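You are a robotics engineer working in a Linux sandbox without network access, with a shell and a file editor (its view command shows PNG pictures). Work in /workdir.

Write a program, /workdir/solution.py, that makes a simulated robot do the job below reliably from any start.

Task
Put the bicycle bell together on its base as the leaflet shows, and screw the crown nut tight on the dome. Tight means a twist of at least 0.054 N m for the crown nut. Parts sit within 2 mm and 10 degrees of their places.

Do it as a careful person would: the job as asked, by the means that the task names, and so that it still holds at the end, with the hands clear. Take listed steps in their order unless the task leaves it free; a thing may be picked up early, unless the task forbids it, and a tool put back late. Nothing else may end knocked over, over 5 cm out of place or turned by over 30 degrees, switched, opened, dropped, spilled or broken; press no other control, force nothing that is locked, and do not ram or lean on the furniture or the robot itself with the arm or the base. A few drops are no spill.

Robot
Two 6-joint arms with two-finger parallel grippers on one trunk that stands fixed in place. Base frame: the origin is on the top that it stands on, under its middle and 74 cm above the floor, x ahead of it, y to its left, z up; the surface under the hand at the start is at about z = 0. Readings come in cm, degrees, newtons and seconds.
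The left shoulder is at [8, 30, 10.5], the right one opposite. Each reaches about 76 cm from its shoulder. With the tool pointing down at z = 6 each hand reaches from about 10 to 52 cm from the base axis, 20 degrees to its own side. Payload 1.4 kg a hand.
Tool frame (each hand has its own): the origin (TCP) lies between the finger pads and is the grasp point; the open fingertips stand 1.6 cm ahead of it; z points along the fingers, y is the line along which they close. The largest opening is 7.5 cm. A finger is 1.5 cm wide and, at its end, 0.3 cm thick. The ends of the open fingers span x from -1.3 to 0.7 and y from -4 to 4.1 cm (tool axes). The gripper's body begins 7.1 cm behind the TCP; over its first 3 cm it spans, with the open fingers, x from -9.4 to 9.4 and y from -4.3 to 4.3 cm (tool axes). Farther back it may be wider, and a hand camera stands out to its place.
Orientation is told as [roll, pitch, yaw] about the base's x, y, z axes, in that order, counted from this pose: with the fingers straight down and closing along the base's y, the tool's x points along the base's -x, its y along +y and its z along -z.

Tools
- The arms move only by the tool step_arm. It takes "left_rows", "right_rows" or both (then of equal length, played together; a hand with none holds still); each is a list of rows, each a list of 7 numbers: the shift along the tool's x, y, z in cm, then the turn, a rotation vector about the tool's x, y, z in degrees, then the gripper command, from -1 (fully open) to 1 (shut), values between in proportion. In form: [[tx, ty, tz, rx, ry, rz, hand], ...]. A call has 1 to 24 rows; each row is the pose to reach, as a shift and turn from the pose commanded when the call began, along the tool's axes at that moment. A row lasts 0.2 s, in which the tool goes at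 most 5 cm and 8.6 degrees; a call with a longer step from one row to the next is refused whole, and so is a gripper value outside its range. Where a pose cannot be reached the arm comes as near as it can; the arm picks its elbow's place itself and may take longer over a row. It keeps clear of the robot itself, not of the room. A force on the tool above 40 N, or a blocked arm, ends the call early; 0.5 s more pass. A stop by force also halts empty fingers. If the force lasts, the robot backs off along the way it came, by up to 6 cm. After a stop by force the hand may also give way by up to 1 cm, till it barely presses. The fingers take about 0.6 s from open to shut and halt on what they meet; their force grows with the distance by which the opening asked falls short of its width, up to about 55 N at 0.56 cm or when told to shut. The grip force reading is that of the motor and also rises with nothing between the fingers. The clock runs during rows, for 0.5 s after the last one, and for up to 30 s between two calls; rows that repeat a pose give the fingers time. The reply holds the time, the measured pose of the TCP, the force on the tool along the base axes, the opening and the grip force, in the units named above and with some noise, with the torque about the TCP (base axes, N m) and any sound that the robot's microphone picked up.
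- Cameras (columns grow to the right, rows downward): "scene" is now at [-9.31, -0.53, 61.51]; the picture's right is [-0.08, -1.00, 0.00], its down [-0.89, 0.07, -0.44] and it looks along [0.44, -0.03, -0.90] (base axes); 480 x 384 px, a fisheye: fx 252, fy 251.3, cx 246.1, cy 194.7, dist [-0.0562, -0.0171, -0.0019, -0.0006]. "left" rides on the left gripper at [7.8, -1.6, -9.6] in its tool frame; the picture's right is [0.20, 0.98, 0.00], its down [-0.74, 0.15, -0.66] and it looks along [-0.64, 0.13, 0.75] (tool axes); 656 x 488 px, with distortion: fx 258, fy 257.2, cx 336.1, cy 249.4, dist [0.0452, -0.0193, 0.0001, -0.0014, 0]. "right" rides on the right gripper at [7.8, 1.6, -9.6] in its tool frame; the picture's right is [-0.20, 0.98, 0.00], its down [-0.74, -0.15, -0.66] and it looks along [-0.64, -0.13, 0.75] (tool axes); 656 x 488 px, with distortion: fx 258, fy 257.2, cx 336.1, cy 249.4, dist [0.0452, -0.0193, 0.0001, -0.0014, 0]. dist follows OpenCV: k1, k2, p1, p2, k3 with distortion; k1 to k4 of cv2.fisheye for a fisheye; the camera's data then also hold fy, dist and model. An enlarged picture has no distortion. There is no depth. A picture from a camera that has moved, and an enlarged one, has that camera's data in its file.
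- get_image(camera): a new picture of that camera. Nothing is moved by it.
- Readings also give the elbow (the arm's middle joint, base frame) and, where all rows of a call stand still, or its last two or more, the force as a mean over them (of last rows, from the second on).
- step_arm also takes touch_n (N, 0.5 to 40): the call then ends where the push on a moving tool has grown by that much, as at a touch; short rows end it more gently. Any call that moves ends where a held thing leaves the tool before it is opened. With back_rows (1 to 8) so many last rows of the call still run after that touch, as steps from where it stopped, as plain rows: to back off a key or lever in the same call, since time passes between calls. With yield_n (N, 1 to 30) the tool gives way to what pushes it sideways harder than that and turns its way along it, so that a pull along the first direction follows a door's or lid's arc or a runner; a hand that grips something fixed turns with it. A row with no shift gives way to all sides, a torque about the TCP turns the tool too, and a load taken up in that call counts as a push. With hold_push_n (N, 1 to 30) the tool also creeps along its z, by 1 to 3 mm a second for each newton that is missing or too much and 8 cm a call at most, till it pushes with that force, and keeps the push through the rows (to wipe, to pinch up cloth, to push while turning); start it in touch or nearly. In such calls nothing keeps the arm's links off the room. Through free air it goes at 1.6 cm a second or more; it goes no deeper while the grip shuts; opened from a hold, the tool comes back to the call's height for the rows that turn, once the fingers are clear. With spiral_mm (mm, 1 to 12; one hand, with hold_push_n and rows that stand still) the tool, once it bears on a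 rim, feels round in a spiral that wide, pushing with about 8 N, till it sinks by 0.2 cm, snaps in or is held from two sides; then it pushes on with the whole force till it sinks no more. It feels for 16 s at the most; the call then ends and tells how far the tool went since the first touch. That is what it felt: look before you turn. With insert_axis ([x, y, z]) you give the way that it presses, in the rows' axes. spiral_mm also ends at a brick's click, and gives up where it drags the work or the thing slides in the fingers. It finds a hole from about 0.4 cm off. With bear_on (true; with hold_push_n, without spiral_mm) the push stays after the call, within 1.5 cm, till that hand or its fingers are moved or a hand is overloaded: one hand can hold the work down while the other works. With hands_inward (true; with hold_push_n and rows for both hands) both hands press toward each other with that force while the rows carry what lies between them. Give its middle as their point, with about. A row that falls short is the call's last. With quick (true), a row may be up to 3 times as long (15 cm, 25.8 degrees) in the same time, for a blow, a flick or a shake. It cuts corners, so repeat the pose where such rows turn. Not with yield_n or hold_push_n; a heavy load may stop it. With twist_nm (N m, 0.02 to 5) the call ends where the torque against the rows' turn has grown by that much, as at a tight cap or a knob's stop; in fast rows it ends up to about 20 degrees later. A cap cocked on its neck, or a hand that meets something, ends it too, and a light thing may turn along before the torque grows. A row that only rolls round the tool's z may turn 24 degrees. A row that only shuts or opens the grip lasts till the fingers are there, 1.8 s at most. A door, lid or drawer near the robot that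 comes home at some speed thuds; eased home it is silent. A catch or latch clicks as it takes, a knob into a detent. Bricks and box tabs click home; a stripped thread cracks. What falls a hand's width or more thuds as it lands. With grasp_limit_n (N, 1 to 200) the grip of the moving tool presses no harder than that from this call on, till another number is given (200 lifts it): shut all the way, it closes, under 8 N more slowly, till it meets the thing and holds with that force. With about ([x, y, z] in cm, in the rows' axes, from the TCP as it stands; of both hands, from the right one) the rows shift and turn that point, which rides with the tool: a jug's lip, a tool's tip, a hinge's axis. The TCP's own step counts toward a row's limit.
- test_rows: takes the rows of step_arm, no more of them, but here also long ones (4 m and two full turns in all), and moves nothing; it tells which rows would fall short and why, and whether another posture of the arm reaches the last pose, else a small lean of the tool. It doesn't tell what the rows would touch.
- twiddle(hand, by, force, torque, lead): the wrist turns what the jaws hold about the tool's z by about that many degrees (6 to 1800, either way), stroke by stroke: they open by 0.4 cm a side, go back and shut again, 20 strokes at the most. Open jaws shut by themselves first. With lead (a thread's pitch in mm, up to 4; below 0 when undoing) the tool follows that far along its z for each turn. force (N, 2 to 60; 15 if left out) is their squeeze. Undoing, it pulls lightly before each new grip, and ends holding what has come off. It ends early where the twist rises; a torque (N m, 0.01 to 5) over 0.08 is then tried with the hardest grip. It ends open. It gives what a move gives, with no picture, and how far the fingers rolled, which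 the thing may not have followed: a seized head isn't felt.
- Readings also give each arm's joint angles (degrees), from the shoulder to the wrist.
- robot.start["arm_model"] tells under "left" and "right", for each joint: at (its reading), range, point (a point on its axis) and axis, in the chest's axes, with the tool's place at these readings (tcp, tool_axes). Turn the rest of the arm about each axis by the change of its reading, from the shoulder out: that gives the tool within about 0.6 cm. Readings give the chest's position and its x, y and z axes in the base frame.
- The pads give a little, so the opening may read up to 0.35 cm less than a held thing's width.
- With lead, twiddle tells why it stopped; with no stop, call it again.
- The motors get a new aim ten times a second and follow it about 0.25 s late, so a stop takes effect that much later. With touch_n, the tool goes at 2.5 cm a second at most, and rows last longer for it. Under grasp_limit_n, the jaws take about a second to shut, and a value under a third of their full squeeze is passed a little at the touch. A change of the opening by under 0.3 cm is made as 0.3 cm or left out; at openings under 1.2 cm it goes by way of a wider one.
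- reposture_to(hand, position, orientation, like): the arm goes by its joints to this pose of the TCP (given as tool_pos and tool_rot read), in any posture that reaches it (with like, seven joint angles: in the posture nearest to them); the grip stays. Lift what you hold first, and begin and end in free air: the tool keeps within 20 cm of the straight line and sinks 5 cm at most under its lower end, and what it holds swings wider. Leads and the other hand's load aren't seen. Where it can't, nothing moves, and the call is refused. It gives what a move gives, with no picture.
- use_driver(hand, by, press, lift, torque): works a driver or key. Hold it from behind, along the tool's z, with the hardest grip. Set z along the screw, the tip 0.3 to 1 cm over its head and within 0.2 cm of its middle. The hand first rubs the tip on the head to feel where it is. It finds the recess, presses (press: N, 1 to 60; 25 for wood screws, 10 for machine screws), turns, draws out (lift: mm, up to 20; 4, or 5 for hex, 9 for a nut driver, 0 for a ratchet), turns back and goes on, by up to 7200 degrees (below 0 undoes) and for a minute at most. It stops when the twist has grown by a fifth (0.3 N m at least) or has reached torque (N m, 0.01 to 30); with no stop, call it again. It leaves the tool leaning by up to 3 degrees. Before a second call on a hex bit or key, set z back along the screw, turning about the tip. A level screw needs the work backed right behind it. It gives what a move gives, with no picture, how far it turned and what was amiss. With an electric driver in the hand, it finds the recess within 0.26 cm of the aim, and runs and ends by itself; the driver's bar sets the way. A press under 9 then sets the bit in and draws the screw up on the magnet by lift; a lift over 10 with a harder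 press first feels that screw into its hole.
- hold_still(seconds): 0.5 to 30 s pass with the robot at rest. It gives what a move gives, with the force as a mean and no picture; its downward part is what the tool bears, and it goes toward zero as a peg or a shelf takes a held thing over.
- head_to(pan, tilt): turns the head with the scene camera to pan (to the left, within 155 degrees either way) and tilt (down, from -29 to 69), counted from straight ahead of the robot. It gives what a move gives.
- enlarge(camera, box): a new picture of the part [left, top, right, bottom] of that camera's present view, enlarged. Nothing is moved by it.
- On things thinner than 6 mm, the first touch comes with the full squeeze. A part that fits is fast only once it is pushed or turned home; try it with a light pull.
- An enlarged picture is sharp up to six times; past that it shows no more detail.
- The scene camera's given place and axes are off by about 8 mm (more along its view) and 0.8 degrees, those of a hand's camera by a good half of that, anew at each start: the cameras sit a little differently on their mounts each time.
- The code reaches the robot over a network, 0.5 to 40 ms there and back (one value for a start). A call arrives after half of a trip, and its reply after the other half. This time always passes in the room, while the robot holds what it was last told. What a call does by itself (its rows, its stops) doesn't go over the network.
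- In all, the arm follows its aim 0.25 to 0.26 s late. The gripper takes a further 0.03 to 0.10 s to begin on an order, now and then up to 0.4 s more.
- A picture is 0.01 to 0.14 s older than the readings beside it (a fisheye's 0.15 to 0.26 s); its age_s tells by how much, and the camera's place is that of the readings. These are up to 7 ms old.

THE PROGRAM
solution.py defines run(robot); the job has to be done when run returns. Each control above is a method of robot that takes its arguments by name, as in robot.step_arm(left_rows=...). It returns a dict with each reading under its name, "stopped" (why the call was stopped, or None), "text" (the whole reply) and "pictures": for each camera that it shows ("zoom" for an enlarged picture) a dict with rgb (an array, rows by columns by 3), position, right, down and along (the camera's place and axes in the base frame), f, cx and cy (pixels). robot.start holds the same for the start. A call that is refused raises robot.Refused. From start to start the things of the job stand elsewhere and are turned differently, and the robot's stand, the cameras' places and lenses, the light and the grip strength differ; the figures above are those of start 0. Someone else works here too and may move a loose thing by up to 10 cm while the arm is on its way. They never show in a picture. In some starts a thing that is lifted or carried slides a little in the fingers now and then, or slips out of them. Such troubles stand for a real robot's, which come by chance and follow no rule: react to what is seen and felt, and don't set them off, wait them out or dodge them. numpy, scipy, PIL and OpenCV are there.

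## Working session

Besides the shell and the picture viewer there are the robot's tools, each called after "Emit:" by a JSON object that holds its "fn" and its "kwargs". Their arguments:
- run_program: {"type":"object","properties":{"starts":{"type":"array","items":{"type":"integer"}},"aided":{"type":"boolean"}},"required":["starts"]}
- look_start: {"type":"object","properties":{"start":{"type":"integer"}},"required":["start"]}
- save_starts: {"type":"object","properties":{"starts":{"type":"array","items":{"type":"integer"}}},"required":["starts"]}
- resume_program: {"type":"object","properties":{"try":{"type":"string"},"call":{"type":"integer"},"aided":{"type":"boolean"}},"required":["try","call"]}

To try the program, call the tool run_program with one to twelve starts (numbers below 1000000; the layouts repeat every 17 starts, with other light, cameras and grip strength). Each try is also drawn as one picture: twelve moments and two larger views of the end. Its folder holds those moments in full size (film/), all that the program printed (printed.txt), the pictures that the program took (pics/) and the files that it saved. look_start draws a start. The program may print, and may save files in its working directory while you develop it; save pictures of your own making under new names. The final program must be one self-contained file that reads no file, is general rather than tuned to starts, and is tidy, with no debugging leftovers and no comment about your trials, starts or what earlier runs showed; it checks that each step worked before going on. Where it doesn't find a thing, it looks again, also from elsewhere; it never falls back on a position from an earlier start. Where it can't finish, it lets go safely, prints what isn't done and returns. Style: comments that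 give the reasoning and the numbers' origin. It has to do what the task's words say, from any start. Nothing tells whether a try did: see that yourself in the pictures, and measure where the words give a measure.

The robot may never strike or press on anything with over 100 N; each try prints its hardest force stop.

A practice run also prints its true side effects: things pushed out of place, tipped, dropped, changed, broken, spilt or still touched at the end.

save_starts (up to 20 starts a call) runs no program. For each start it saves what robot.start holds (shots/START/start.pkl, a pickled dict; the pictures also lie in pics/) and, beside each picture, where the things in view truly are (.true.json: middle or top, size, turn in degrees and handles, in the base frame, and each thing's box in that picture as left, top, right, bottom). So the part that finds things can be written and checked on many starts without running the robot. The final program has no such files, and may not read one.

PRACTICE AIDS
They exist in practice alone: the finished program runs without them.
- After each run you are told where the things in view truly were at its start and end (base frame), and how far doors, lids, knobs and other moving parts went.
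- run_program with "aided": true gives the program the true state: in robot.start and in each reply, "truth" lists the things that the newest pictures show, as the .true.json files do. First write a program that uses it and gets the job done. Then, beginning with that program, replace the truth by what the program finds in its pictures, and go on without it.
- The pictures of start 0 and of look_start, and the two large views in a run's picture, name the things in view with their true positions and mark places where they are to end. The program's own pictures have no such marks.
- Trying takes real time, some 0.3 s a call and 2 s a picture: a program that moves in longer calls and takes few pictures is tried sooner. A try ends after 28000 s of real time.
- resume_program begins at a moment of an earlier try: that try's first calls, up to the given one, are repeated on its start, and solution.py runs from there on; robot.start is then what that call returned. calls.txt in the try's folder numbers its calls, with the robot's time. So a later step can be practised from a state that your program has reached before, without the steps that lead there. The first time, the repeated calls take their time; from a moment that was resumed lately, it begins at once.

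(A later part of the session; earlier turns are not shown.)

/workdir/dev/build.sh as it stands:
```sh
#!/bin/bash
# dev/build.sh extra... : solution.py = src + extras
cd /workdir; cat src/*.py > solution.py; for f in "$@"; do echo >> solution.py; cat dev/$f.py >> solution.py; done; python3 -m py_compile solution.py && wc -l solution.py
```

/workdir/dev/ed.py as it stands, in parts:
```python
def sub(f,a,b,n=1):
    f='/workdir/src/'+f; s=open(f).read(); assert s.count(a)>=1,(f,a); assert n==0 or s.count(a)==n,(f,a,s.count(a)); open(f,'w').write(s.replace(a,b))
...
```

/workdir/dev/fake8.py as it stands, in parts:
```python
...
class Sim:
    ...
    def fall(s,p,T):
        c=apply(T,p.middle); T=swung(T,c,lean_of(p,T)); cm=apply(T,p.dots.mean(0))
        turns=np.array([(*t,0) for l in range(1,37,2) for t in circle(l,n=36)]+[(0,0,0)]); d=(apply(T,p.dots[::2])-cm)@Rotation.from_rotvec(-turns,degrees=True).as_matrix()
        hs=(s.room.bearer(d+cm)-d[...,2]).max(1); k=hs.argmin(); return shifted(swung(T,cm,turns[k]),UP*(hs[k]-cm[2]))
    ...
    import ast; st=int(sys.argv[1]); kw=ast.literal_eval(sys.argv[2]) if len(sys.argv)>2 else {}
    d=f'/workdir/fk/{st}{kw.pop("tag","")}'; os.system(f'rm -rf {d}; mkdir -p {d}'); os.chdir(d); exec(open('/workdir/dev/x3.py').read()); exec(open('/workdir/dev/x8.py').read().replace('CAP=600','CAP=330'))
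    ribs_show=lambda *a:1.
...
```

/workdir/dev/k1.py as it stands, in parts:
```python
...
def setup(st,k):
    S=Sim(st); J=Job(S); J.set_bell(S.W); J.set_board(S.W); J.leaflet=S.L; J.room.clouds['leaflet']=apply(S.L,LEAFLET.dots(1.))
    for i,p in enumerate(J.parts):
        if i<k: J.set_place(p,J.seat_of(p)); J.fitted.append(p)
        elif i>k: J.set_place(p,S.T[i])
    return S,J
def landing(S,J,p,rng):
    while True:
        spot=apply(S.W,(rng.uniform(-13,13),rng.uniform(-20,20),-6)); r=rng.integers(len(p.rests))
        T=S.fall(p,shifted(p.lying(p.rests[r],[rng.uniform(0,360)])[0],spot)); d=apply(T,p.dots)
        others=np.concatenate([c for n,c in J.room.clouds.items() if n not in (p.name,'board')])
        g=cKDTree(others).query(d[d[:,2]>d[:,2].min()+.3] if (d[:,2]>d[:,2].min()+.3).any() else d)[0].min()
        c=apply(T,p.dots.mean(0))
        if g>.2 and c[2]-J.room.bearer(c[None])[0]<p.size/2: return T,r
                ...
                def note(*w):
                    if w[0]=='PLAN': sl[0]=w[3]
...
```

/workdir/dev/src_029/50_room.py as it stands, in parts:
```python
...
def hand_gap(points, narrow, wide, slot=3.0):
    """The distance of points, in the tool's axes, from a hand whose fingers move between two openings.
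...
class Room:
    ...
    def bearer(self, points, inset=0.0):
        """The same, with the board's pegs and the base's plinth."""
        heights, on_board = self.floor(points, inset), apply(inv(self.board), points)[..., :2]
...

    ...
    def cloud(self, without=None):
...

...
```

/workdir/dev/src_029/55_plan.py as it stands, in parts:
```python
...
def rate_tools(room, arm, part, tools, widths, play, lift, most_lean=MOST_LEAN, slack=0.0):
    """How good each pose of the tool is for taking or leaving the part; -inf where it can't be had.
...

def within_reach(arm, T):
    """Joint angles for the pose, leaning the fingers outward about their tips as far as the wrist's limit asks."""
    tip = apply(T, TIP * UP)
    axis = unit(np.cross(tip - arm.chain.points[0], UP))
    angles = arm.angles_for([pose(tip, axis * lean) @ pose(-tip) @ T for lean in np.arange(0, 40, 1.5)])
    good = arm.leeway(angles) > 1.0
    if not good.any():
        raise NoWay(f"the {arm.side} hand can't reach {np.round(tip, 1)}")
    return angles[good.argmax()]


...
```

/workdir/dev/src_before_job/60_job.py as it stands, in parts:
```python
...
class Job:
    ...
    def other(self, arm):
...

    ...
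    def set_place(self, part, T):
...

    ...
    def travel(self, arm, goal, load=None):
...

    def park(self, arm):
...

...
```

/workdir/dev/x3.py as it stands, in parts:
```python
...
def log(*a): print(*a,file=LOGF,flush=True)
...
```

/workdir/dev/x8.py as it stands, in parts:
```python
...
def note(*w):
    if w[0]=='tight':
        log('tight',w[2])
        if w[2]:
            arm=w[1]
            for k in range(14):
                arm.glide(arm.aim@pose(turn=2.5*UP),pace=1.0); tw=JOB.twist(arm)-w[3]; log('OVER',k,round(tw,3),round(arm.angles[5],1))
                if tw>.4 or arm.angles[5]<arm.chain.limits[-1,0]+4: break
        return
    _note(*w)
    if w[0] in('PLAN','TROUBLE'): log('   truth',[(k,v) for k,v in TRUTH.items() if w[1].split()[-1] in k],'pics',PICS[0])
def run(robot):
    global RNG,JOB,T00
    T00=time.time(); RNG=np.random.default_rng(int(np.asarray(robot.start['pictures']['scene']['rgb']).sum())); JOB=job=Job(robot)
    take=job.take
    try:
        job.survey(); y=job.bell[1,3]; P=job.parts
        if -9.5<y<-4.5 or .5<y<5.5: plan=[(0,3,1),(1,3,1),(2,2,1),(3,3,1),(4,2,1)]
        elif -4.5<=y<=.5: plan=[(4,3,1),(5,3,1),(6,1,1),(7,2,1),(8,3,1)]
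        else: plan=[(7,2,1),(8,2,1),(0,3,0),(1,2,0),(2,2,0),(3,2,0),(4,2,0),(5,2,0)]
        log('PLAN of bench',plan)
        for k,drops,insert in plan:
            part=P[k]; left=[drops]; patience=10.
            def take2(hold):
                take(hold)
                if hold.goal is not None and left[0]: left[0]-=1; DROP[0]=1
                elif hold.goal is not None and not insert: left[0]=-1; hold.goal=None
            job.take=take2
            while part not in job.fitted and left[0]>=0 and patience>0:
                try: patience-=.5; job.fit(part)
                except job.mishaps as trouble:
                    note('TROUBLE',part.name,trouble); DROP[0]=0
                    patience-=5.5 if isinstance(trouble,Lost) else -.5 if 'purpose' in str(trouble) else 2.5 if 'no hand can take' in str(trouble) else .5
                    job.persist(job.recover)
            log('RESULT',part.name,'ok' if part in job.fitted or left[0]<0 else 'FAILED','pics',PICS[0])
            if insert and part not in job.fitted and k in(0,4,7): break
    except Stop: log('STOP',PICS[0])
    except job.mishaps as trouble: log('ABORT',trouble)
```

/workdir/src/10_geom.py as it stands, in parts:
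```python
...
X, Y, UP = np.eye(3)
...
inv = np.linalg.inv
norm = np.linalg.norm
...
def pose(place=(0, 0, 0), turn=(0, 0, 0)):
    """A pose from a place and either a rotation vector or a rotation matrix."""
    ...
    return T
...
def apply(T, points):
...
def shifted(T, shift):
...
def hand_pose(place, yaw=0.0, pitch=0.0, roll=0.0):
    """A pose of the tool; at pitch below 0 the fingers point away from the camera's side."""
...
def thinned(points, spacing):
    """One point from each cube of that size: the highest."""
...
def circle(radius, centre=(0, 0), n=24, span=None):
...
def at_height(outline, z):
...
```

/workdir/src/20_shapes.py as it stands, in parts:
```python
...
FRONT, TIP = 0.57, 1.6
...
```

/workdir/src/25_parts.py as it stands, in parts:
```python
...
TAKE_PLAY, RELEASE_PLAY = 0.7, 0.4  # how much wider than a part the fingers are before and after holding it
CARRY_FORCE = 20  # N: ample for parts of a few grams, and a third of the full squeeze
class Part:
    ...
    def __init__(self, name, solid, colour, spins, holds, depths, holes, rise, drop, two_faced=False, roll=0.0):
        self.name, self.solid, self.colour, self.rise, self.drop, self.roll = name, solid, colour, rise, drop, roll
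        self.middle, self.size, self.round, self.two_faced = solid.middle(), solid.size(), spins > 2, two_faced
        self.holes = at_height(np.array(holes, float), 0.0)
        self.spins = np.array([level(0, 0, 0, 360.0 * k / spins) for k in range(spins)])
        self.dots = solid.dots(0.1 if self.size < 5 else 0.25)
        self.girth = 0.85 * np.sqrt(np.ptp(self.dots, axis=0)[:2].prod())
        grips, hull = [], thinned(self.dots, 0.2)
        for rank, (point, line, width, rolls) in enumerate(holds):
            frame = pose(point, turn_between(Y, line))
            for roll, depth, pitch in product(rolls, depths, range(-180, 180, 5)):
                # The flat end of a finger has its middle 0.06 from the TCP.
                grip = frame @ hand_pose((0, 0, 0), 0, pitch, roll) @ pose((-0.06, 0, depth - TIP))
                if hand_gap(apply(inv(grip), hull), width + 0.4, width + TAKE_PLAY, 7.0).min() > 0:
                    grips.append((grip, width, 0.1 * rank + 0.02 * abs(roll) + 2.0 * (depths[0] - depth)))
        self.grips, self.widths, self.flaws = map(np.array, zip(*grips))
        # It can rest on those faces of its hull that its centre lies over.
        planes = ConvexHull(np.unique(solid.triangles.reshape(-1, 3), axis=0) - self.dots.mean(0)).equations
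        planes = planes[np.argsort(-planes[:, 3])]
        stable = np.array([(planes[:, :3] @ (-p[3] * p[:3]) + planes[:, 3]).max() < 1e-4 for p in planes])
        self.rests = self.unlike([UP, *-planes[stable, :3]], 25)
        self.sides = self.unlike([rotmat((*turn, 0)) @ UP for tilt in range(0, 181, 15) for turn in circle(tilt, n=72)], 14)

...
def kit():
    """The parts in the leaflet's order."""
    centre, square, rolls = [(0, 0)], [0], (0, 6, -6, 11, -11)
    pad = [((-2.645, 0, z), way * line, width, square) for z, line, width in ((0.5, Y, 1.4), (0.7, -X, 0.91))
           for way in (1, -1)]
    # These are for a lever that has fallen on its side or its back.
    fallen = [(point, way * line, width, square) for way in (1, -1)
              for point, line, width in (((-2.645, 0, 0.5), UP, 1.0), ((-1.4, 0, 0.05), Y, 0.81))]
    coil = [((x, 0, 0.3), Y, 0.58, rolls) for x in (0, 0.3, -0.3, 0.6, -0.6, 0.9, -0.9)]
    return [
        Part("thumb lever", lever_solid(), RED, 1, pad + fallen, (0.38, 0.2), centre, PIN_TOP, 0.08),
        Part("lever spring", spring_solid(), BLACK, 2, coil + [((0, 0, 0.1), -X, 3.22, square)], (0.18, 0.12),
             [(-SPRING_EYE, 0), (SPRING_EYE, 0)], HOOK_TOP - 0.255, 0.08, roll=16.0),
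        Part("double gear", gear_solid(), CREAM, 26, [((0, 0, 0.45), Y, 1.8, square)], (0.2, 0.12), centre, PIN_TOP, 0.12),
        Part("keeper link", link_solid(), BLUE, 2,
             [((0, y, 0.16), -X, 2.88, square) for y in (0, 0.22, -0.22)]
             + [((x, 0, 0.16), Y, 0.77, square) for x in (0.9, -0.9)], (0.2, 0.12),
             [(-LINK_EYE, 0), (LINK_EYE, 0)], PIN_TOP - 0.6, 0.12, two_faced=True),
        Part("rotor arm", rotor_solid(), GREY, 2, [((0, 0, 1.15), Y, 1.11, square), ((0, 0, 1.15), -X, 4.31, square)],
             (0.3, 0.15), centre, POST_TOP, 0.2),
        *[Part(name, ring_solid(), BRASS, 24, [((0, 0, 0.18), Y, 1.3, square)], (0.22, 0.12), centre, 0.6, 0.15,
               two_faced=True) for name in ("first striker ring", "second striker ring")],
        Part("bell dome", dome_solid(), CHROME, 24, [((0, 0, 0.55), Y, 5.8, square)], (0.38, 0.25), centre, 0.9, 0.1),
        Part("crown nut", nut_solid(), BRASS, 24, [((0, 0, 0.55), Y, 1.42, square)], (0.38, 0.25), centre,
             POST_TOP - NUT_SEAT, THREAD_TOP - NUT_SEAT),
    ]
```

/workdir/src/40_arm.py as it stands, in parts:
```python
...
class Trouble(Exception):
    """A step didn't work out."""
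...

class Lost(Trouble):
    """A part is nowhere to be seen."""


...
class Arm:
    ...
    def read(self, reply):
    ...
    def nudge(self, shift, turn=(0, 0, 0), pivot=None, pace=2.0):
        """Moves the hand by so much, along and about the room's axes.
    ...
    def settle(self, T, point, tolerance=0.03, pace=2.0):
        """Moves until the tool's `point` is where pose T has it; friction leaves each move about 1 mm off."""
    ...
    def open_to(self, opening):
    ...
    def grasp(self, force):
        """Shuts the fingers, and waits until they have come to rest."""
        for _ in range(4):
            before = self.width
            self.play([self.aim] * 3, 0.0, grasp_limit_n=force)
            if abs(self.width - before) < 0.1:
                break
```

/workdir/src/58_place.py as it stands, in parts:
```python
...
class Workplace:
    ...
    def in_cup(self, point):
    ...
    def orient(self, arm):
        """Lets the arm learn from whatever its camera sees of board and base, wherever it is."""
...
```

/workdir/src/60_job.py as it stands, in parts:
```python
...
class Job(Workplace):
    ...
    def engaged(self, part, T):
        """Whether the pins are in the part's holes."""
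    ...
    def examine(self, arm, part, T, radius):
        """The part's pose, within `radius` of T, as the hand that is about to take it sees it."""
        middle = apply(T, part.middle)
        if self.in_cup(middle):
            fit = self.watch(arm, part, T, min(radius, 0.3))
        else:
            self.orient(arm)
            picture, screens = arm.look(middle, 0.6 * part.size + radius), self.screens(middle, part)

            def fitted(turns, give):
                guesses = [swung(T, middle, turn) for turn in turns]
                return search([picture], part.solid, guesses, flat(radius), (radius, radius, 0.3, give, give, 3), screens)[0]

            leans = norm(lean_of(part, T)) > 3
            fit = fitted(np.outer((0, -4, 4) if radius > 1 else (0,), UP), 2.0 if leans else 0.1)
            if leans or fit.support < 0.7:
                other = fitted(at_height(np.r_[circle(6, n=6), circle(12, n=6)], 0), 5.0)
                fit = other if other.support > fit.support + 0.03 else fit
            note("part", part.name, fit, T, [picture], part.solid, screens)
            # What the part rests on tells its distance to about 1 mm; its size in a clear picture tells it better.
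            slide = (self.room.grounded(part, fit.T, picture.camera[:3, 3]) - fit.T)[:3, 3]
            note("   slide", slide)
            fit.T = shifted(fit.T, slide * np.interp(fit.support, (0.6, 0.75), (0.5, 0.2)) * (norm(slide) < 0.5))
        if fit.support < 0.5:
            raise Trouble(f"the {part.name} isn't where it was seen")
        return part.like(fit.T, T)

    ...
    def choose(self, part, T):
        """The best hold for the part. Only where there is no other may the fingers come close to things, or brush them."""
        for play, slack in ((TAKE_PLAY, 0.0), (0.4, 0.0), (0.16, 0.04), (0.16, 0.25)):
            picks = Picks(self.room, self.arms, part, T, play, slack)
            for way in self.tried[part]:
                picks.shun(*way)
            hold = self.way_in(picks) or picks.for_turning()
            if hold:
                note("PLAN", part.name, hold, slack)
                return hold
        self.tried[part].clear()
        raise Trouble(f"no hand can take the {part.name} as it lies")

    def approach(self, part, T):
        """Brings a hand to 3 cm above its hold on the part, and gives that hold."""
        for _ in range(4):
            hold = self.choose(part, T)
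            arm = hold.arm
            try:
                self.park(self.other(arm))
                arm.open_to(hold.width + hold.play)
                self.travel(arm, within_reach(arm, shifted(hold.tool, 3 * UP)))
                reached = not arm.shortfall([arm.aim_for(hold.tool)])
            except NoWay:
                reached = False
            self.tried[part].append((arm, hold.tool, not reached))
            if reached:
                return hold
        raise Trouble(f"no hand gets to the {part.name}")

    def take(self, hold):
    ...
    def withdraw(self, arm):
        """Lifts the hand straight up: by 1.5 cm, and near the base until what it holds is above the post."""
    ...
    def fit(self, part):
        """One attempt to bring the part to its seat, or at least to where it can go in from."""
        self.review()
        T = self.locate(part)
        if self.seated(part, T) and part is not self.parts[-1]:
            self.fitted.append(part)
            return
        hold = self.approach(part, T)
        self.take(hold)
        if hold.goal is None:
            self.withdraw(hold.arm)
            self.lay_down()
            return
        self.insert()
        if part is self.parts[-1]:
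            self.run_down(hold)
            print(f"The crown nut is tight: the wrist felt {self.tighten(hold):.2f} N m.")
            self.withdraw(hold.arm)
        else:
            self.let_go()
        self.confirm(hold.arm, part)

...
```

```bash
cd /workdir; cat > /tmp/e.py <<'EOF'
exec(open('/workdir/dev/ed.py').read())
sub('25_parts.py',"        grips, hull = [], thinned(self.dots, 0.2)\n","        grips = []\n")
sub('25_parts.py',"hand_gap(apply(inv(grip), hull),","hand_gap(apply(inv(grip), self.dots),")
sub('25_parts.py',"((-1.4, 0, 0.05), Y, 0.81)","((-1.3, 0, 0.05), Y, 0.81)")
sub('40_arm.py','''class Lost(Trouble):''','''class Stuck(Trouble):
    """A part can't be taken as it lies."""


class Lost(Trouble):''')
sub('55_plan.py','''def within_reach(arm, T):''','''def drags(room, arms, part, T):
    """Ways to draw a part to where it has more room, with shut fingers pressed on it: (hand, pose of the tool, shift)."""
    dots, things = apply(T, part.dots), room.cloud(part.name)
    things = things[np.abs(things[:, 2] - dots[:, 2].min() - 4.15) < 4]
    shifts = at_height(np.concatenate([circle(radius, n=16) for radius in (1, 2, 3)]), 0)
    paths = thinned(dots, 0.2) + shifts[:, None, None] * np.linspace(0, 1, 7)[:, None, None]
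    # On its way the part must not run into anything, nor up a step.
    gaps, steps = cKDTree(things).query(paths)[0].min(-1), (room.bearer(paths) - paths[..., 2]).max(-1)
    free = (gaps.min(1) > min(gaps[0, 0], 0.25) - 0.05) & (steps.max(1) < max(steps[0, 0], 0) + 0.1)
    merits = np.minimum(cKDTree(things[:, :2]).query(paths[:, -1, :, :2])[0].min(-1), 2.5)
    merits -= 0.1 * norm(dots.mean(0) + shifts - (28, 0, 0), axis=1)
    top = dots[(dots[:, 2] - 0.3 * norm((dots - dots.mean(0))[:, :2], axis=1)).argmax()]
    tools = np.array([hand_pose(top, *angles) @ pose((-0.06, 0, -TIP))
                      for angles in product(range(0, 360, 30), range(-30, 31, 15), range(-30, 31, 15))])
    for shift in shifts[free][np.argsort(-merits[free])][:8]:
        rates = np.array([sum(rate_tools(room, arm, part, shifted(tools, shift * share), np.zeros(len(tools)), 0.0, 1.5)
                              for share in (0, 0.5, 1)) for arm in arms])
        if rates.max() > -np.inf:
            side, k = np.unravel_index(rates.argmax(), rates.shape)
            yield arms[side], tools[k], shift


def within_reach(arm, T):''')
sub('60_job.py','''        self.tried[part].clear()
        raise Trouble(f"no hand can take''','''        raise Stuck(f"no hand can take''')
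sub('60_job.py','''        for _ in range(4):
            hold = self.choose(part, T)
''','''        middle = apply(T, part.middle)
        here = [norm(tool[:3, 3] - middle) < 1.5 + part.size / 2 and not shunned for _, tool, shunned in self.tried[part]]
        if sum(here) >= 4 and not self.in_cup(middle):
            raise Stuck(f"four tries haven't got the {part.name} away from where it lies")
        for _ in range(4):
            hold = self.choose(part, T)
''')
sub('60_job.py','''        raise Trouble(f"no hand gets to the {part.name}")
''','''        raise Stuck(f"no hand gets to the {part.name}")

    def drag(self, part, T):
        """Draws a part out of a tight spot. The fingertips, pressed on it with some 6 N, grip better than the table does."""
        for arm, tool, shift in islice(drags(self.room, self.arms, part, T), 3):
            try:
                self.park(self.other(arm))
                arm.grasp(CARRY_FORCE)
                self.travel(arm, within_reach(arm, shifted(tool, 2 * UP)))
            except NoWay:
                continue
            note("DRAG", part.name, arm.side, tool[:3, 3], shift)
            for height in (1.2, 0.4):
                self.orient(arm)
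                arm.settle(shifted(tool, height * UP), TIP * UP, 0.05)
            arm.nudge(-0.9 * UP, pace=0.3)
            arm.nudge(shift, pace=0.4)
            self.set_place(part, shifted(T, shift))
            self.withdraw(arm)
            arm.open_to(RELEASE_PLAY)
            return
        raise Trouble(f"the {part.name} can't be drawn clear")
''')
sub('60_job.py','''        hold = self.approach(part, T)
        self.take(hold)
''','''        try:
            hold = self.approach(part, T)
        except Stuck as trouble:
            self.tried[part].clear()
            if self.engaged(part, T):
                raise
            print(f"As {trouble}, it is drawn aside.")
            self.drag(part, T)
            return
        self.take(hold)
''')
EOF
python3 /tmp/e.py; cat > /tmp/t.py <<'EOF'
import sys; seed=sys.argv[1]; sys.argv=['x','1','0','0']
exec(open('/workdir/dev/k1.py').read().split('if 1:')[0])
t=time.time(); K=kit(); print([len(p.grips) for p in K],time.time()-t)
rng=np.random.default_rng(int(seed))
for k in (0,1,2,3,5,8):
  for st in (0,5,8,14,16):
    S,J=setup(st,k); p=J.parts[k]
    for n in range(4 if k else 8):
        T,r=landing(S,J,p,rng); res=[]
        for m in range(3):
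            J.set_place(p,T)
            try: h=J.choose(p,T); res.append('ok'); break
            except Stuck:
                t=time.time(); d=next(drags(J.room,J.arms,p,T),None)
                if d is None: res.append('NODRAG'); break
                res.append(f'drag{d[2][:2].round(1)} {time.time()-t:.0f}s'); T=S.fall(p,shifted(T,d[2]))
        if res!=['ok']: print(p.name,st,r,apply(inv(S.W)@T,p.middle).round(1),res,flush=True)
EOF
export OMP_NUM_THREADS=1; (timeout 400 python3 /tmp/t.py 1 > /tmp/f1.txt 2>&1 & timeout 400 python3 /tmp/t.py 2 > /tmp/f2.txt 2>&1; wait); cat /tmp/f1.txt /tmp/f2.txt | grep -v made
```

```text
[598, 4540, 144, 720, 288, 144, 144, 144, 144] 1.3750314712524414
thumb lever 5 2 [-0.7 -9.4 -5.3] ['drag[-3.  0.] 1s', 'drag[0.9 0.4] 1s', 'drag[-1.  0.] 1s']
thumb lever 8 3 [11.6  7.4 -6. ] ['drag[2.1 2.1] 1s', 'ok']
thumb lever 8 4 [-8.5 -6.3 -5.1] ['drag[-2.8 -1.1] 1s', 'drag[-2.1 -2.1] 1s', 'ok']
thumb lever 14 4 [12.8  3.3 -6. ] ['drag[-0. -3.] 1s', 'drag[ 1.8 -0.8] 1s', 'drag[-0. -1.] 1s']
thumb lever 14 4 [12.9  3.6 -6. ] ['drag[ 0.8 -1.8] 1s', 'drag[-0.4  0.9] 1s', 'drag[ 0.4 -0.9] 1s']
thumb lever 16 4 [ 2.7 11.7 -5.1] ['drag[-0.4 -0.9] 1s', 'drag[0. 1.] 1s', 'drag[-0. -1.] 1s']
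lever spring 0 1 [ 14.5 -15.   -6.8] ['drag[ 2.8 -1.1] 0s', 'ok']
lever spring 8 0 [-13.3   5.1  -6.8] ['drag[-2.8  1.1] 0s', 'ok']
lever spring 16 1 [11.6  5.  -6.8] ['drag[ 0.8 -1.8] 0s', 'ok']
keeper link 8 1 [-4.   4.1 -3.6] ['drag[-1.1  2.8] 1s', 'ok']
keeper link 8 0 [-2.1 -1.1 -3.4] ['NODRAG']
first striker ring 8 0 [-2.4 -0.6 -3.4] ['NODRAG']
[598, 4540, 144, 720, 288, 144, 144, 144, 144] 1.4099128246307373
thumb lever 14 4 [ 11.1 -19.3  -6. ] ['drag[-0.8 -1.8] 1s', 'ok']
thumb lever 14 4 [13.   3.3 -6. ] ['drag[ 0.7 -0.7] 1s', 'ok']
thumb lever 14 3 [-8.8 -3.4 -5.3] ['drag[-0. -3.] 1s', 'drag[-0. -2.] 1s', 'drag[-0.9 -0.4] 1s']
thumb lever 16 4 [  8.9 -18.7  -6. ] ['drag[0.9 0.4] 1s', 'drag[ 1.1 -2.8] 1s', 'drag[2. 0.] 1s']
thumb lever 16 4 [10.   1.3 -5.5] ['drag[-0. -3.] 1s', 'drag[-0. -3.] 1s', 'drag[-0.8 -1.8] 1s']
lever spring 0 1 [-14.    5.9  -6.8] ['drag[-2.1 -2.1] 1s', 'ok']
double gear 8 1 [12.7  0.1 -6.8] ['drag[1.8 0.8] 1s', 'ok']
keeper link 5 1 [ 7.8 -0.1 -5.8] ['drag[2.8 1.1] 1s', 'ok']
keeper link 5 1 [12.8 -3.  -6.7] ['drag[1.8 0.8] 0s', 'drag[0. 3.] 0s', 'drag[0. 3.] 0s']
keeper link 16 1 [-13.3   1.5  -6.7] ['drag[-3.  0.] 0s', 'ok']
first striker ring 14 1 [-2.4  0.8 -3. ] ['NODRAG']
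```

```bash
cd /workdir; python3 - <<'EOF'
s=open('dev/x8.py').read()
s=s.replace("            job.take=take2\n","""            job.take=take2; forced=[RNG.random()<FORCE]
            def choose2(part,T):
                if forced[0] and left[0]<drops and not job.in_cup(T[:3,3]): forced[0]=False; raise Stuck('forced')
                return Job.choose(job,part,T)
            job.choose=choose2
""").replace("CAP=600","CAP=600; FORCE=.4").replace("in('PLAN','TROUBLE')","in('PLAN','TROUBLE','DRAG')")
open('dev/x8.py','w').write(s)
EOF
sed -i "s/'CAP=600','CAP=330'/'CAP=600; FORCE=.4','CAP=110; FORCE=1'/" dev/fake8.py; dev/build.sh x3 x8; export OMP_NUM_THREADS=1; (timeout 560 python3 dev/fake8.py 0 "{'seed':1}" > /tmp/f1.txt 2>&1 & timeout 560 python3 dev/fake8.py 2 "{'seed':2}" > /tmp/f2.txt 2>&1; wait); cat /tmp/f1.txt /tmp/f2.txt | cut -c1-250; grep -h "DROP\|RESULT\|TROUBLE\|STOP\|DRAG" fk/0/log.txt fk/2/log.txt | cut -c1-150
```

```text
2692 solution.py
SIM released rotor arm from 10.6 tilt 4 -> 35
As forced, it is drawn aside.
SIM released rotor arm from 0.2 tilt 8 -> 0
SIM released rotor arm from 8.0 tilt 1 -> 0
0 seated [] calls 188 time 104 touch [(('right', 'floor', 8), -0.3), (('right', 'floor', 9), -0.06), (('left', 'rotor arm', 12), -0.17), (('left', 'rotor arm', 13), -0.16), (('right', 'floor', 16), -0.2)]
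SIM released thumb lever from 10.1 tilt 2 -> 21
As forced, it is drawn aside.
SIM released thumb lever from 0.1 tilt 0 -> 0
SIM released thumb lever from 11.5 tilt 4 -> 13
2 seated [] calls 190 time 81 touch [(('left', 'thumb lever', 13), -0.17)]
DROP at row 5 of 17 [23.65 -1.6  13.3 ] pics 50
TROUBLE rotor arm dropped on purpose
DRAG rotor arm left [23.25 -2.6   4.51] [-3.  0.  0.]
DROP at row 4 of 16 [15.84 -0.12 10.52] pics 100
TROUBLE rotor arm dropped on purpose
STOP 112
DROP at row 6 of 13 [34.39  1.76 12.78] pics 50
TROUBLE thumb lever dropped on purpose
DRAG thumb lever left [37.2   2.75  4.3 ] [-1.15  2.77  0.  ]
DROP at row 7 of 14 [19.45 -1.06 13.51] pics 100
TROUBLE thumb lever dropped on purpose
STOP 112
```

Emit:
{"fn": "run_program", "kwargs": {"starts": [205,206,214,220,204,207,208,216,209,212,211,218], "aided": true}}

```text
start 205: the program ran to its end; ended at 1771 s after 1336 calls; force stops 0; side effects: none; picture: runs/030_start205/film.png
truly, at the start (base frame, cm): thumb lever middle [33.7, 6.5, 2.2], turned -90.0 degrees; lever spring middle [35.7, -12.1, 1.2], turned 63.0 degrees; rotor arm middle [14.1, -6.1, 1.0], turned 70.0 degrees; bell dome middle [33.1, -24.3, 1.8], turned -106.0 degrees; bell leaflet middle [54.3, -9.0, 13.3], turned -81.0 degrees; bell base middle [28.0, -7.0, 5.7], turned -90.0 degrees; bell board middle [28.0, -7.0, 1.0], turned -90.0 degrees; inner tube box middle [39.0, 70.0, -4.8], turned -97.0 degrees
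truly, at the end (base frame, cm): thumb lever middle [26.5, 14.6, 0.5], turned 2.0 degrees; lever spring middle [23.6, 15.3, 0.3], turned -34.0 degrees; double gear middle [28.3, -8.3, 7.4], turned 14.0 degrees; keeper link middle [29.3, -4.9, 7.8], turned -56.0 degrees; rotor arm middle [14.1, -6.1, 1.0], turned 70.0 degrees; striker ring middle [21.8, -15.5, 1.9], turned -90.0 degrees; bell dome middle [33.1, -24.3, 1.8], turned -106.0 degrees; crown nut middle [31.3, 15.6, 0.5], turned -43.0 degrees; bell base middle [28.0, -6.9, 5.7], turned -90.0 degrees; bell board middle [28.0, -7.0, 1.0], turned -90.0 degrees; bell leaflet middle [54.7, -9.2, 13.3], turned -81.0 degrees; inner tube box middle [39.0, 70.0, -4.8], turned -97.0 degrees
As four tries haven't got the thumb lever away from where it lies, it is drawn aside.
As forced, it is drawn aside.
As forced, it is drawn aside.

start 206: the program ran to its end; ended at 1441 s after 1209 calls; force stops 0; side effects: none; picture: runs/030_start206/film.png
truly, at the start (base frame, cm): thumb lever middle [38.7, 6.5, 2.2], turned -90.0 degrees; lever spring middle [42.2, 14.9, 0.3], turned 38.0 degrees; rotor arm middle [20.5, -11.0, 1.0], turned -133.0 degrees; bell dome middle [36.4, -18.5, 2.0], turned -56.0 degrees; crown nut middle [32.1, -26.5, 0.5], turned -144.0 degrees; bell base middle [33.0, -7.0, 5.6], turned -90.0 degrees; bell board middle [33.0, -7.0, 1.0], turned -90.0 degrees; bell leaflet middle [56.7, -4.8, 13.3], turned -93.0 degrees; inner tube box middle [44.0, 70.0, -4.8], turned -97.0 degrees
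truly, at the end (base frame, cm): thumb lever middle [30.9, -7.0, 7.6], turned -90.0 degrees; lever spring middle [33.0, -5.7, 7.7], turned 9.0 degrees; double gear middle [33.3, -8.4, 7.4], turned 41.0 degrees; keeper link middle [32.5, -7.7, 7.9], turned -41.0 degrees; rotor arm middle [33.0, -7.0, 8.1], turned -90.0 degrees; striker ring middle [26.8, -15.5, 1.9], turned -90.0 degrees; striker ring middle [26.8, -20.5, 1.9], turned -90.0 degrees; bell dome middle [36.4, -18.5, 2.0], turned -56.0 degrees; crown nut middle [32.1, -26.5, 0.5], turned -144.0 degrees; bell base middle [33.0, -7.0, 5.7], turned -90.0 degrees; bell board middle [33.0, -7.0, 1.0], turned -90.0 degrees; bell leaflet middle [56.7, -4.8, 13.3], turned -93.0 degrees
As forced, it is drawn aside.
As forced, it is drawn aside.

start 214: the program ran to its end; ended at 1787 s after 1440 calls; force stops 0; side effects: none; picture: runs/030_start214/film.png
truly, at the start (base frame, cm): lever spring middle [38.8, -17.6, 0.9], turned 148.0 degrees; rotor arm middle [14.6, 4.5, 1.0], turned 157.0 degrees; bell dome middle [31.8, -29.8, 1.1], turned -12.0 degrees; bell leaflet middle [51.8, -12.6, 13.3], turned -93.0 degrees; bell base middle [28.0, -7.0, 5.7], turned -90.0 degrees; bell board middle [28.0, -7.0, 1.0], turned -90.0 degrees; inner tube box middle [39.0, 70.0, -4.8], turned -97.0 degrees
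truly, at the end (base frame, cm): thumb lever middle [25.9, -7.0, 7.6], turned -90.0 degrees; rotor arm middle [14.6, 4.5, 1.0], turned 157.0 degrees; striker ring middle [21.8, -20.5, 1.9], turned -90.0 degrees; bell dome middle [31.8, -29.8, 1.1], turned -12.0 degrees; bell base middle [28.0, -7.0, 5.7], turned -90.0 degrees; bell board middle [28.0, -7.0, 1.0], turned -90.0 degrees; inner tube box middle [39.0, 70.0, -4.8], turned -97.0 degrees; bell leaflet middle [51.8, -12.6, 13.3], turned -93.0 degrees
As forced, it is drawn aside.
As forced, it is drawn aside.

start 220: the program ran to its end; ended at 483 s after 390 calls; force stops 0; side effects: none; picture: runs/030_start220/film.png
truly, at the start (base frame, cm): thumb lever middle [28.7, 16.5, 2.2], turned -90.0 degrees; rotor arm middle [6.8, -4.6, 1.0], turned -90.0 degrees; bell dome middle [28.0, -20.0, 1.1], turned -133.0 degrees; crown nut middle [32.0, -8.6, 1.4], turned -66.0 degrees; bell leaflet middle [45.0, -3.0, 13.3], turned -91.0 degrees; bell base middle [23.0, 3.0, 5.7], turned -90.0 degrees; bell board middle [23.0, 3.0, 1.0], turned -90.0 degrees
truly, at the end (base frame, cm): rotor arm middle [6.8, -4.6, 1.0], turned -90.0 degrees; bell base middle [23.0, 3.0, 5.7], turned -90.0 degrees; bell board middle [23.0, 3.0, 1.0], turned -90.0 degrees; bell leaflet middle [45.0, -3.0, 13.3], turned -91.0 degrees

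start 204: the program ran to its end; ended at 1774 s after 1336 calls; force stops 0; side effects: none; picture: runs/030_start204/film.png
truly, at the start (base frame, cm): thumb lever middle [38.7, 11.5, 2.2], turned -90.0 degrees; rotor arm middle [22.1, -1.4, 1.0], turned -146.0 degrees; bell dome middle [34.1, -20.1, 1.7], turned -92.0 degrees; crown nut middle [42.3, -5.4, 1.4], turned 138.0 degrees; bell leaflet middle [57.9, 7.7, 13.3], turned -85.0 degrees; bell base middle [33.0, -2.0, 5.7], turned -90.0 degrees; bell board middle [33.0, -2.0, 1.0], turned -90.0 degrees
truly, at the end (base frame, cm): thumb lever middle [38.7, 11.4, 2.2], turned -90.0 degrees; double gear middle [32.0, 11.5, 1.8], turned -90.0 degrees; rotor arm middle [33.0, -2.1, 8.1], turned -90.0 degrees; striker ring middle [33.1, -3.6, 8.6], turned -12.0 degrees; striker ring middle [33.1, -3.7, 8.9], turned -52.0 degrees; bell dome middle [34.1, -20.2, 1.7], turned -92.0 degrees; crown nut middle [42.3, -5.4, 1.4], turned 138.0 degrees; bell base middle [33.0, -2.0, 5.7], turned -90.0 degrees; bell board middle [33.0, -2.0, 1.0], turned -90.0 degrees; bell leaflet middle [57.9, 7.7, 13.3], turned -85.0 degrees
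As forced, it is drawn aside.
As forced, it is drawn aside.

start 207: the program ran to its end; ended at 1256 s after 1021 calls; force stops 0; side effects: none; picture: runs/030_start207/film.png
truly, at the start (base frame, cm): thumb lever middle [33.7, 11.5, 2.2], turned -90.0 degrees; rotor arm middle [15.6, -2.8, 1.0], turned 74.0 degrees; bell dome middle [28.8, -22.9, 1.1], turned -7.0 degrees; crown nut middle [35.3, 19.1, 0.5], turned -52.0 degrees; bell leaflet middle [52.4, 10.3, 13.3], turned -93.0 degrees; bell base middle [28.0, -2.0, 5.7], turned -90.0 degrees; bell board middle [28.0, -2.0, 1.0], turned -90.0 degrees
truly, at the end (base frame, cm): thumb lever middle [33.7, 11.5, 2.2], turned -90.0 degrees; bell dome middle [27.7, -2.1, 9.4], turned 82.0 degrees; crown nut middle [35.3, 19.1, 0.5], turned -52.0 degrees; bell base middle [28.0, -2.0, 5.7], turned -90.0 degrees; bell board middle [28.0, -2.0, 1.0], turned -90.0 degrees; bell leaflet middle [52.4, 10.3, 13.3], turned -93.0 degrees; inner tube box middle [39.0, 75.0, -4.8], turned -97.0 degrees
As forced, it is drawn aside.
As no hand gets to the rotor arm, it is drawn aside.
As forced, it is drawn aside.
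As forced, it is drawn aside.

start 208: the program ran to its end; ended at 2013 s after 1450 calls; force stops 0; side effects: none; picture: runs/030_start208/film.png
truly, at the start (base frame, cm): thumb lever middle [38.7, 11.5, 2.2], turned -90.0 degrees; lever spring middle [41.7, 17.0, 0.3], turned -139.0 degrees; rotor arm middle [17.6, -3.7, 1.0], turned 156.0 degrees; bell dome middle [41.3, -0.4, 2.0], turned 96.0 degrees; crown nut middle [40.9, -14.5, 1.4], turned 45.0 degrees; bell leaflet middle [59.0, -8.7, 13.3], turned -92.0 degrees; bell base middle [33.0, -2.0, 5.6], turned -90.0 degrees; bell board middle [33.0, -2.0, 1.0], turned -90.0 degrees
truly, at the end (base frame, cm): thumb lever middle [38.8, 11.3, 2.2], turned -90.0 degrees; lever spring middle [41.7, 17.0, 0.3], turned -139.0 degrees; bell dome middle [41.4, -0.5, 2.0], turned 96.0 degrees; crown nut middle [41.0, -14.6, 1.4], turned 45.0 degrees; bell base middle [33.2, -2.3, 5.7], turned -90.0 degrees; bell board middle [33.1, -2.1, 1.0], turned -90.0 degrees
As forced, it is drawn aside.
As forced, it is drawn aside.

start 216: the program ran to its end; ended at 1829 s after 1389 calls; force stops 0; side effects: bel striker0 is still touched; picture: runs/030_start216/film.png
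truly, at the start (base frame, cm): thumb lever middle [38.7, 11.5, 2.2], turned -90.0 degrees; lever spring middle [41.8, -13.4, 1.2], turned -153.0 degrees; rotor arm middle [25.0, 3.6, 1.9], turned -158.0 degrees; bell dome middle [31.6, -23.5, 1.1], turned 118.0 degrees; crown nut middle [42.9, -8.2, 1.4], turned -7.0 degrees; bell leaflet middle [57.0, -9.3, 13.3], turned -89.0 degrees; bell base middle [33.0, -2.0, 5.7], turned -90.0 degrees; bell board middle [33.0, -2.0, 1.0], turned -90.0 degrees
truly, at the end (base frame, cm): thumb lever middle [38.7, 11.5, 2.2], turned -90.0 degrees; lever spring middle [41.8, -13.4, 1.2], turned -153.0 degrees; rotor arm middle [33.0, -2.0, 8.1], turned -88.0 degrees; striker ring middle [33.0, -3.6, 8.9], turned 122.0 degrees; striker ring middle [33.0, -3.7, 8.5], turned 34.0 degrees; bell dome middle [31.6, -23.5, 1.1], turned 118.0 degrees; crown nut middle [42.9, -8.2, 1.4], turned -7.0 degrees; bell base middle [33.0, -2.0, 5.6], turned -90.0 degrees; bell board middle [33.0, -2.0, 1.0], turned -90.0 degrees; bell leaflet middle [57.0, -9.3, 13.3], turned -89.0 degrees

start 209: the program ran to its end; ended at 1202 s after 1055 calls; force stops 0; side effects: none; picture: runs/030_start209/film.png
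truly, at the start (base frame, cm): rotor arm middle [22.0, -7.1, 1.0], turned -135.0 degrees; bell dome middle [31.0, -31.9, 1.1], turned 55.0 degrees; crown nut middle [36.1, 8.6, 0.5], turned -165.0 degrees; bell base middle [33.0, -12.0, 5.7], turned -90.0 degrees; bell board middle [33.0, -12.0, 1.0], turned -90.0 degrees; bell leaflet middle [58.8, -5.1, 13.3], turned -95.0 degrees; inner tube box middle [44.0, 65.0, -4.8], turned -97.0 degrees
truly, at the end (base frame, cm): 
As forced, it is drawn aside.
As four tries haven't got the bell dome away from where it lies, it is drawn aside.
As four tries haven't got the bell dome away from where it lies, it is drawn aside.

start 212: the program ran to its end; ended at 1947 s after 1696 calls; force stops 0; side effects: none; picture: runs/030_start212/film.png
truly, at the start (base frame, cm): thumb lever middle [28.7, 1.5, 2.2], turned -90.0 degrees; rotor arm middle [16.4, -12.9, 1.9], turned -117.0 degrees; bell dome middle [23.8, -30.5, 1.6], turned 77.0 degrees; bell base middle [23.0, -12.0, 5.7], turned -90.0 degrees; bell board middle [23.0, -12.0, 1.0], turned -90.0 degrees; bell leaflet middle [48.2, -2.2, 13.3], turned -93.0 degrees; inner tube box middle [34.0, 65.0, -4.8], turned -97.0 degrees
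truly, at the end (base frame, cm): thumb lever middle [28.8, 1.5, 2.2], turned -90.0 degrees; lever spring middle [22.4, -1.7, 1.2], turned -139.0 degrees; keeper link middle [22.1, -3.4, 1.9], turned 0.0 degrees; rotor arm middle [16.4, -12.8, 1.9], turned -117.0 degrees; striker ring middle [16.8, -20.4, 1.9], turned -90.0 degrees; striker ring middle [16.7, -25.4, 1.9], turned -90.0 degrees; bell dome middle [23.1, -11.9, 8.6], turned -62.0 degrees; crown nut middle [23.1, -11.9, 10.2], turned -67.0 degrees; bell base middle [23.1, -11.9, 5.6], turned -96.0 degrees; bell board middle [23.0, -11.9, 1.0], turned -90.0 degrees; bell leaflet middle [48.2, -2.2, 13.3], turned -93.0 degrees
As forced, it is drawn aside.

start 211: the program ran to its end; ended at 1697 s after 1354 calls; force stops 0; side effects: none; picture: runs/030_start211/film.png
truly, at the start (base frame, cm): thumb lever middle [38.7, 21.5, 2.2], turned -90.0 degrees; lever spring middle [35.2, 30.9, 0.3], turned 67.0 degrees; double gear middle [32.0, 21.5, 1.8], turned -90.0 degrees; rotor arm middle [18.1, 16.3, 1.0], turned -119.0 degrees; bell dome middle [34.0, -10.2, 1.7], turned -136.0 degrees; crown nut middle [40.5, 12.0, 1.4], turned 30.0 degrees; bell leaflet middle [57.6, 13.5, 13.3], turned -90.0 degrees; bell base middle [33.0, 8.0, 5.7], turned -90.0 degrees; bell board middle [33.0, 8.0, 1.0], turned -90.0 degrees
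truly, at the end (base frame, cm): thumb lever middle [33.9, 12.1, 7.0], turned -88.0 degrees; lever spring middle [35.2, 30.9, 0.3], turned 67.0 degrees; double gear middle [32.0, 21.5, 1.8], turned -90.0 degrees; rotor arm middle [18.1, 16.3, 1.0], turned -119.0 degrees; bell dome middle [33.0, 8.0, 8.5], turned -130.0 degrees; crown nut middle [33.0, 8.0, 10.2], turned -9.0 degrees; bell base middle [33.0, 8.0, 5.6], turned -91.0 degrees; bell board middle [33.0, 8.0, 1.0], turned -90.0 degrees; bell leaflet middle [57.6, 13.5, 13.3], turned -90.0 degrees

start 218: the program ran to its end; ended at 222 s after 254 calls; force stops 0; side effects: none; picture: runs/030_start218/film.png
truly, at the start (base frame, cm): thumb lever middle [38.7, 21.5, 2.2], turned -90.0 degrees; lever spring middle [37.0, -10.4, 0.3], turned 68.0 degrees; double gear middle [32.0, 21.5, 1.8], turned -90.0 degrees; keeper link middle [32.0, 16.5, 1.9], turned 0.0 degrees; rotor arm middle [18.9, 3.2, 1.0], turned 62.0 degrees; bell dome middle [41.5, 8.6, 2.0], turned -95.0 degrees; bell base middle [33.0, 8.0, 5.6], turned -90.0 degrees; bell board middle [33.0, 8.0, 1.0], turned -90.0 degrees; bell leaflet middle [59.1, 3.9, 13.3], turned -82.0 degrees
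truly, at the end (base frame, cm): thumb lever middle [38.7, 21.5, 2.2], turned -90.0 degrees; lever spring middle [37.0, -10.4, 0.3], turned 68.0 degrees; double gear middle [32.0, 21.5, 1.8], turned -90.0 degrees; keeper link middle [32.0, 16.5, 1.9], turned 0.0 degrees; rotor arm middle [18.9, 3.2, 1.0], turned 62.0 degrees; bell dome middle [33.0, 8.2, 9.4], turned -104.0 degrees; crown nut middle [32.5, -6.2, 1.4], turned -134.0 degrees; bell base middle [33.0, 8.0, 5.7], turned -90.0 degrees; bell board middle [33.0, 8.0, 1.0], turned -90.0 degrees
As forced, it is drawn aside.
```

```bash
cd /workdir; cp -r src dev/src_030; cat > dev/ls.sh <<'EOF'
#!/bin/bash
# summary of a run: dev/ls.sh 030_start205
grep "^PLAN\|^TROUBLE\|^DROP\|^DRAG\|^RESULT\|^STOP\|^ABORT\|^FINAL\|^UNSEATED\|^lay down\| inspect \|^OVER\|^twist\|^twiddled\|^stopped\|^grasped" /workdir/runs/$1/log.txt | sed 's/ sup .*//; s/^grasped \([^ ]*\) \([^ ]*\).*/grasped \1 \2/; s/  */ /g; s/^stopped.*stopped in/stopped in/' | cut -c1-${W:-130}
EOF
chmod +x dev/ls.sh; for s in 205 206 214 220 204 207 208 216 209 212 211 218; do echo "== $s"; grep "^RESULT\|^STOP\|^ABORT\|^OVER" runs/030_start$s/log.txt | tr '\n' ';'; echo; grep "^TROUBLE" runs/030_start$s/log.txt | grep -v purpose | cut -c9-120 | sort | uniq -c; done
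```

```text
== 205
RESULT thumb lever ok pics 153;RESULT lever spring FAILED pics 443;RESULT double gear ok pics 527;STOP 602;
      1 keeper link the keeper link can't be drawn clear
      3 lever spring the fingers don't get around the lever spring
      1 lever spring the fingers missed the lever spring
      1 lever spring the left hand stopped short (stopped in row 12 (left hand): the arm was blocked (forearm on somethi
      1 lever spring the left hand stopped short (stopped in row 3 (left hand): the held thing left the tool; the comman
      2 lever spring the lever spring isn't where it was seen
      1 thumb lever the thumb lever isn't where it was seen
== 206
RESULT thumb lever ok pics 138;RESULT lever spring ok pics 193;RESULT double gear ok pics 299;RESULT keeper link ok pics 426;RESULT rotor arm ok pics 534;
== 214
RESULT thumb lever ok pics 138;RESULT lever spring ok pics 370;RESULT double gear ok pics 562;STOP 601;
      1 double gear the fingers missed the double gear
== 220
RESULT thumb lever FAILED pics 177;
      2 thumb lever the right hand has no free way
      1 thumb lever the right hand stopped short (stopped in row 20 (right hand): the held thing left the tool; the comm
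      1 thumb lever the thumb lever isn't to be found
== 204
RESULT rotor arm ok pics 151;RESULT first striker ring FAILED pics 519;STOP 601;
     10 first striker ring the first striker ring doesn't sit in its place
      1 second striker ring the second striker ring doesn't sit in its place
== 207
RESULT rotor arm ok pics 219;RESULT first striker ring ok pics 319;RESULT second striker ring ok pics 383;RESULT bell dome FAILED pics 461;
     10 bell dome the bell's base isn't to be seen
== 208
RESULT rotor arm ok pics 99;RESULT first striker ring FAILED pics 383;STOP 601;
      6 first striker ring the fingers don't get around the first striker ring
      1 first striker ring the first striker ring doesn't sit in its place
      3 first striker ring the first striker ring isn't where it was seen
      6 second striker ring the fingers don't get around the second striker ring
      1 second striker ring the second striker ring doesn't sit in its place
== 216
RESULT rotor arm ok pics 79;RESULT first striker ring FAILED pics 435;STOP 601;
      9 first striker ring the first striker ring doesn't sit in its place
      1 first striker ring the first striker ring isn't where it was seen
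      3 second striker ring the second striker ring doesn't sit in its place
== 209
RESULT bell dome FAILED pics 449;
== 212
RESULT bell dome ok pics 128;OVER 0 0.098 114.4;OVER 1 0.069 116.6;OVER 2 0.069 116.6;STOP 489;
      1 crown nut the right camera doesn't find the base where it was
      2 crown nut the right hand stopped short (out of reach)
== 211
RESULT bell dome ok pics 139;RESULT crown nut FAILED pics 454;STOP 601;
      1 crown nut the crown nut isn't where it was seen
      3 crown nut the left camera doesn't find the base where it was
      6 crown nut the right camera doesn't find the base where it was
      2 thumb lever [33.  8.  8.] is out of the right camera's view
      4 thumb lever the right camera doesn't find the base where it was
      1 thumb lever the right hand was held up on its way
== 218
RESULT bell dome FAILED pics 146;
     10 bell dome the bell's base isn't to be seen
```

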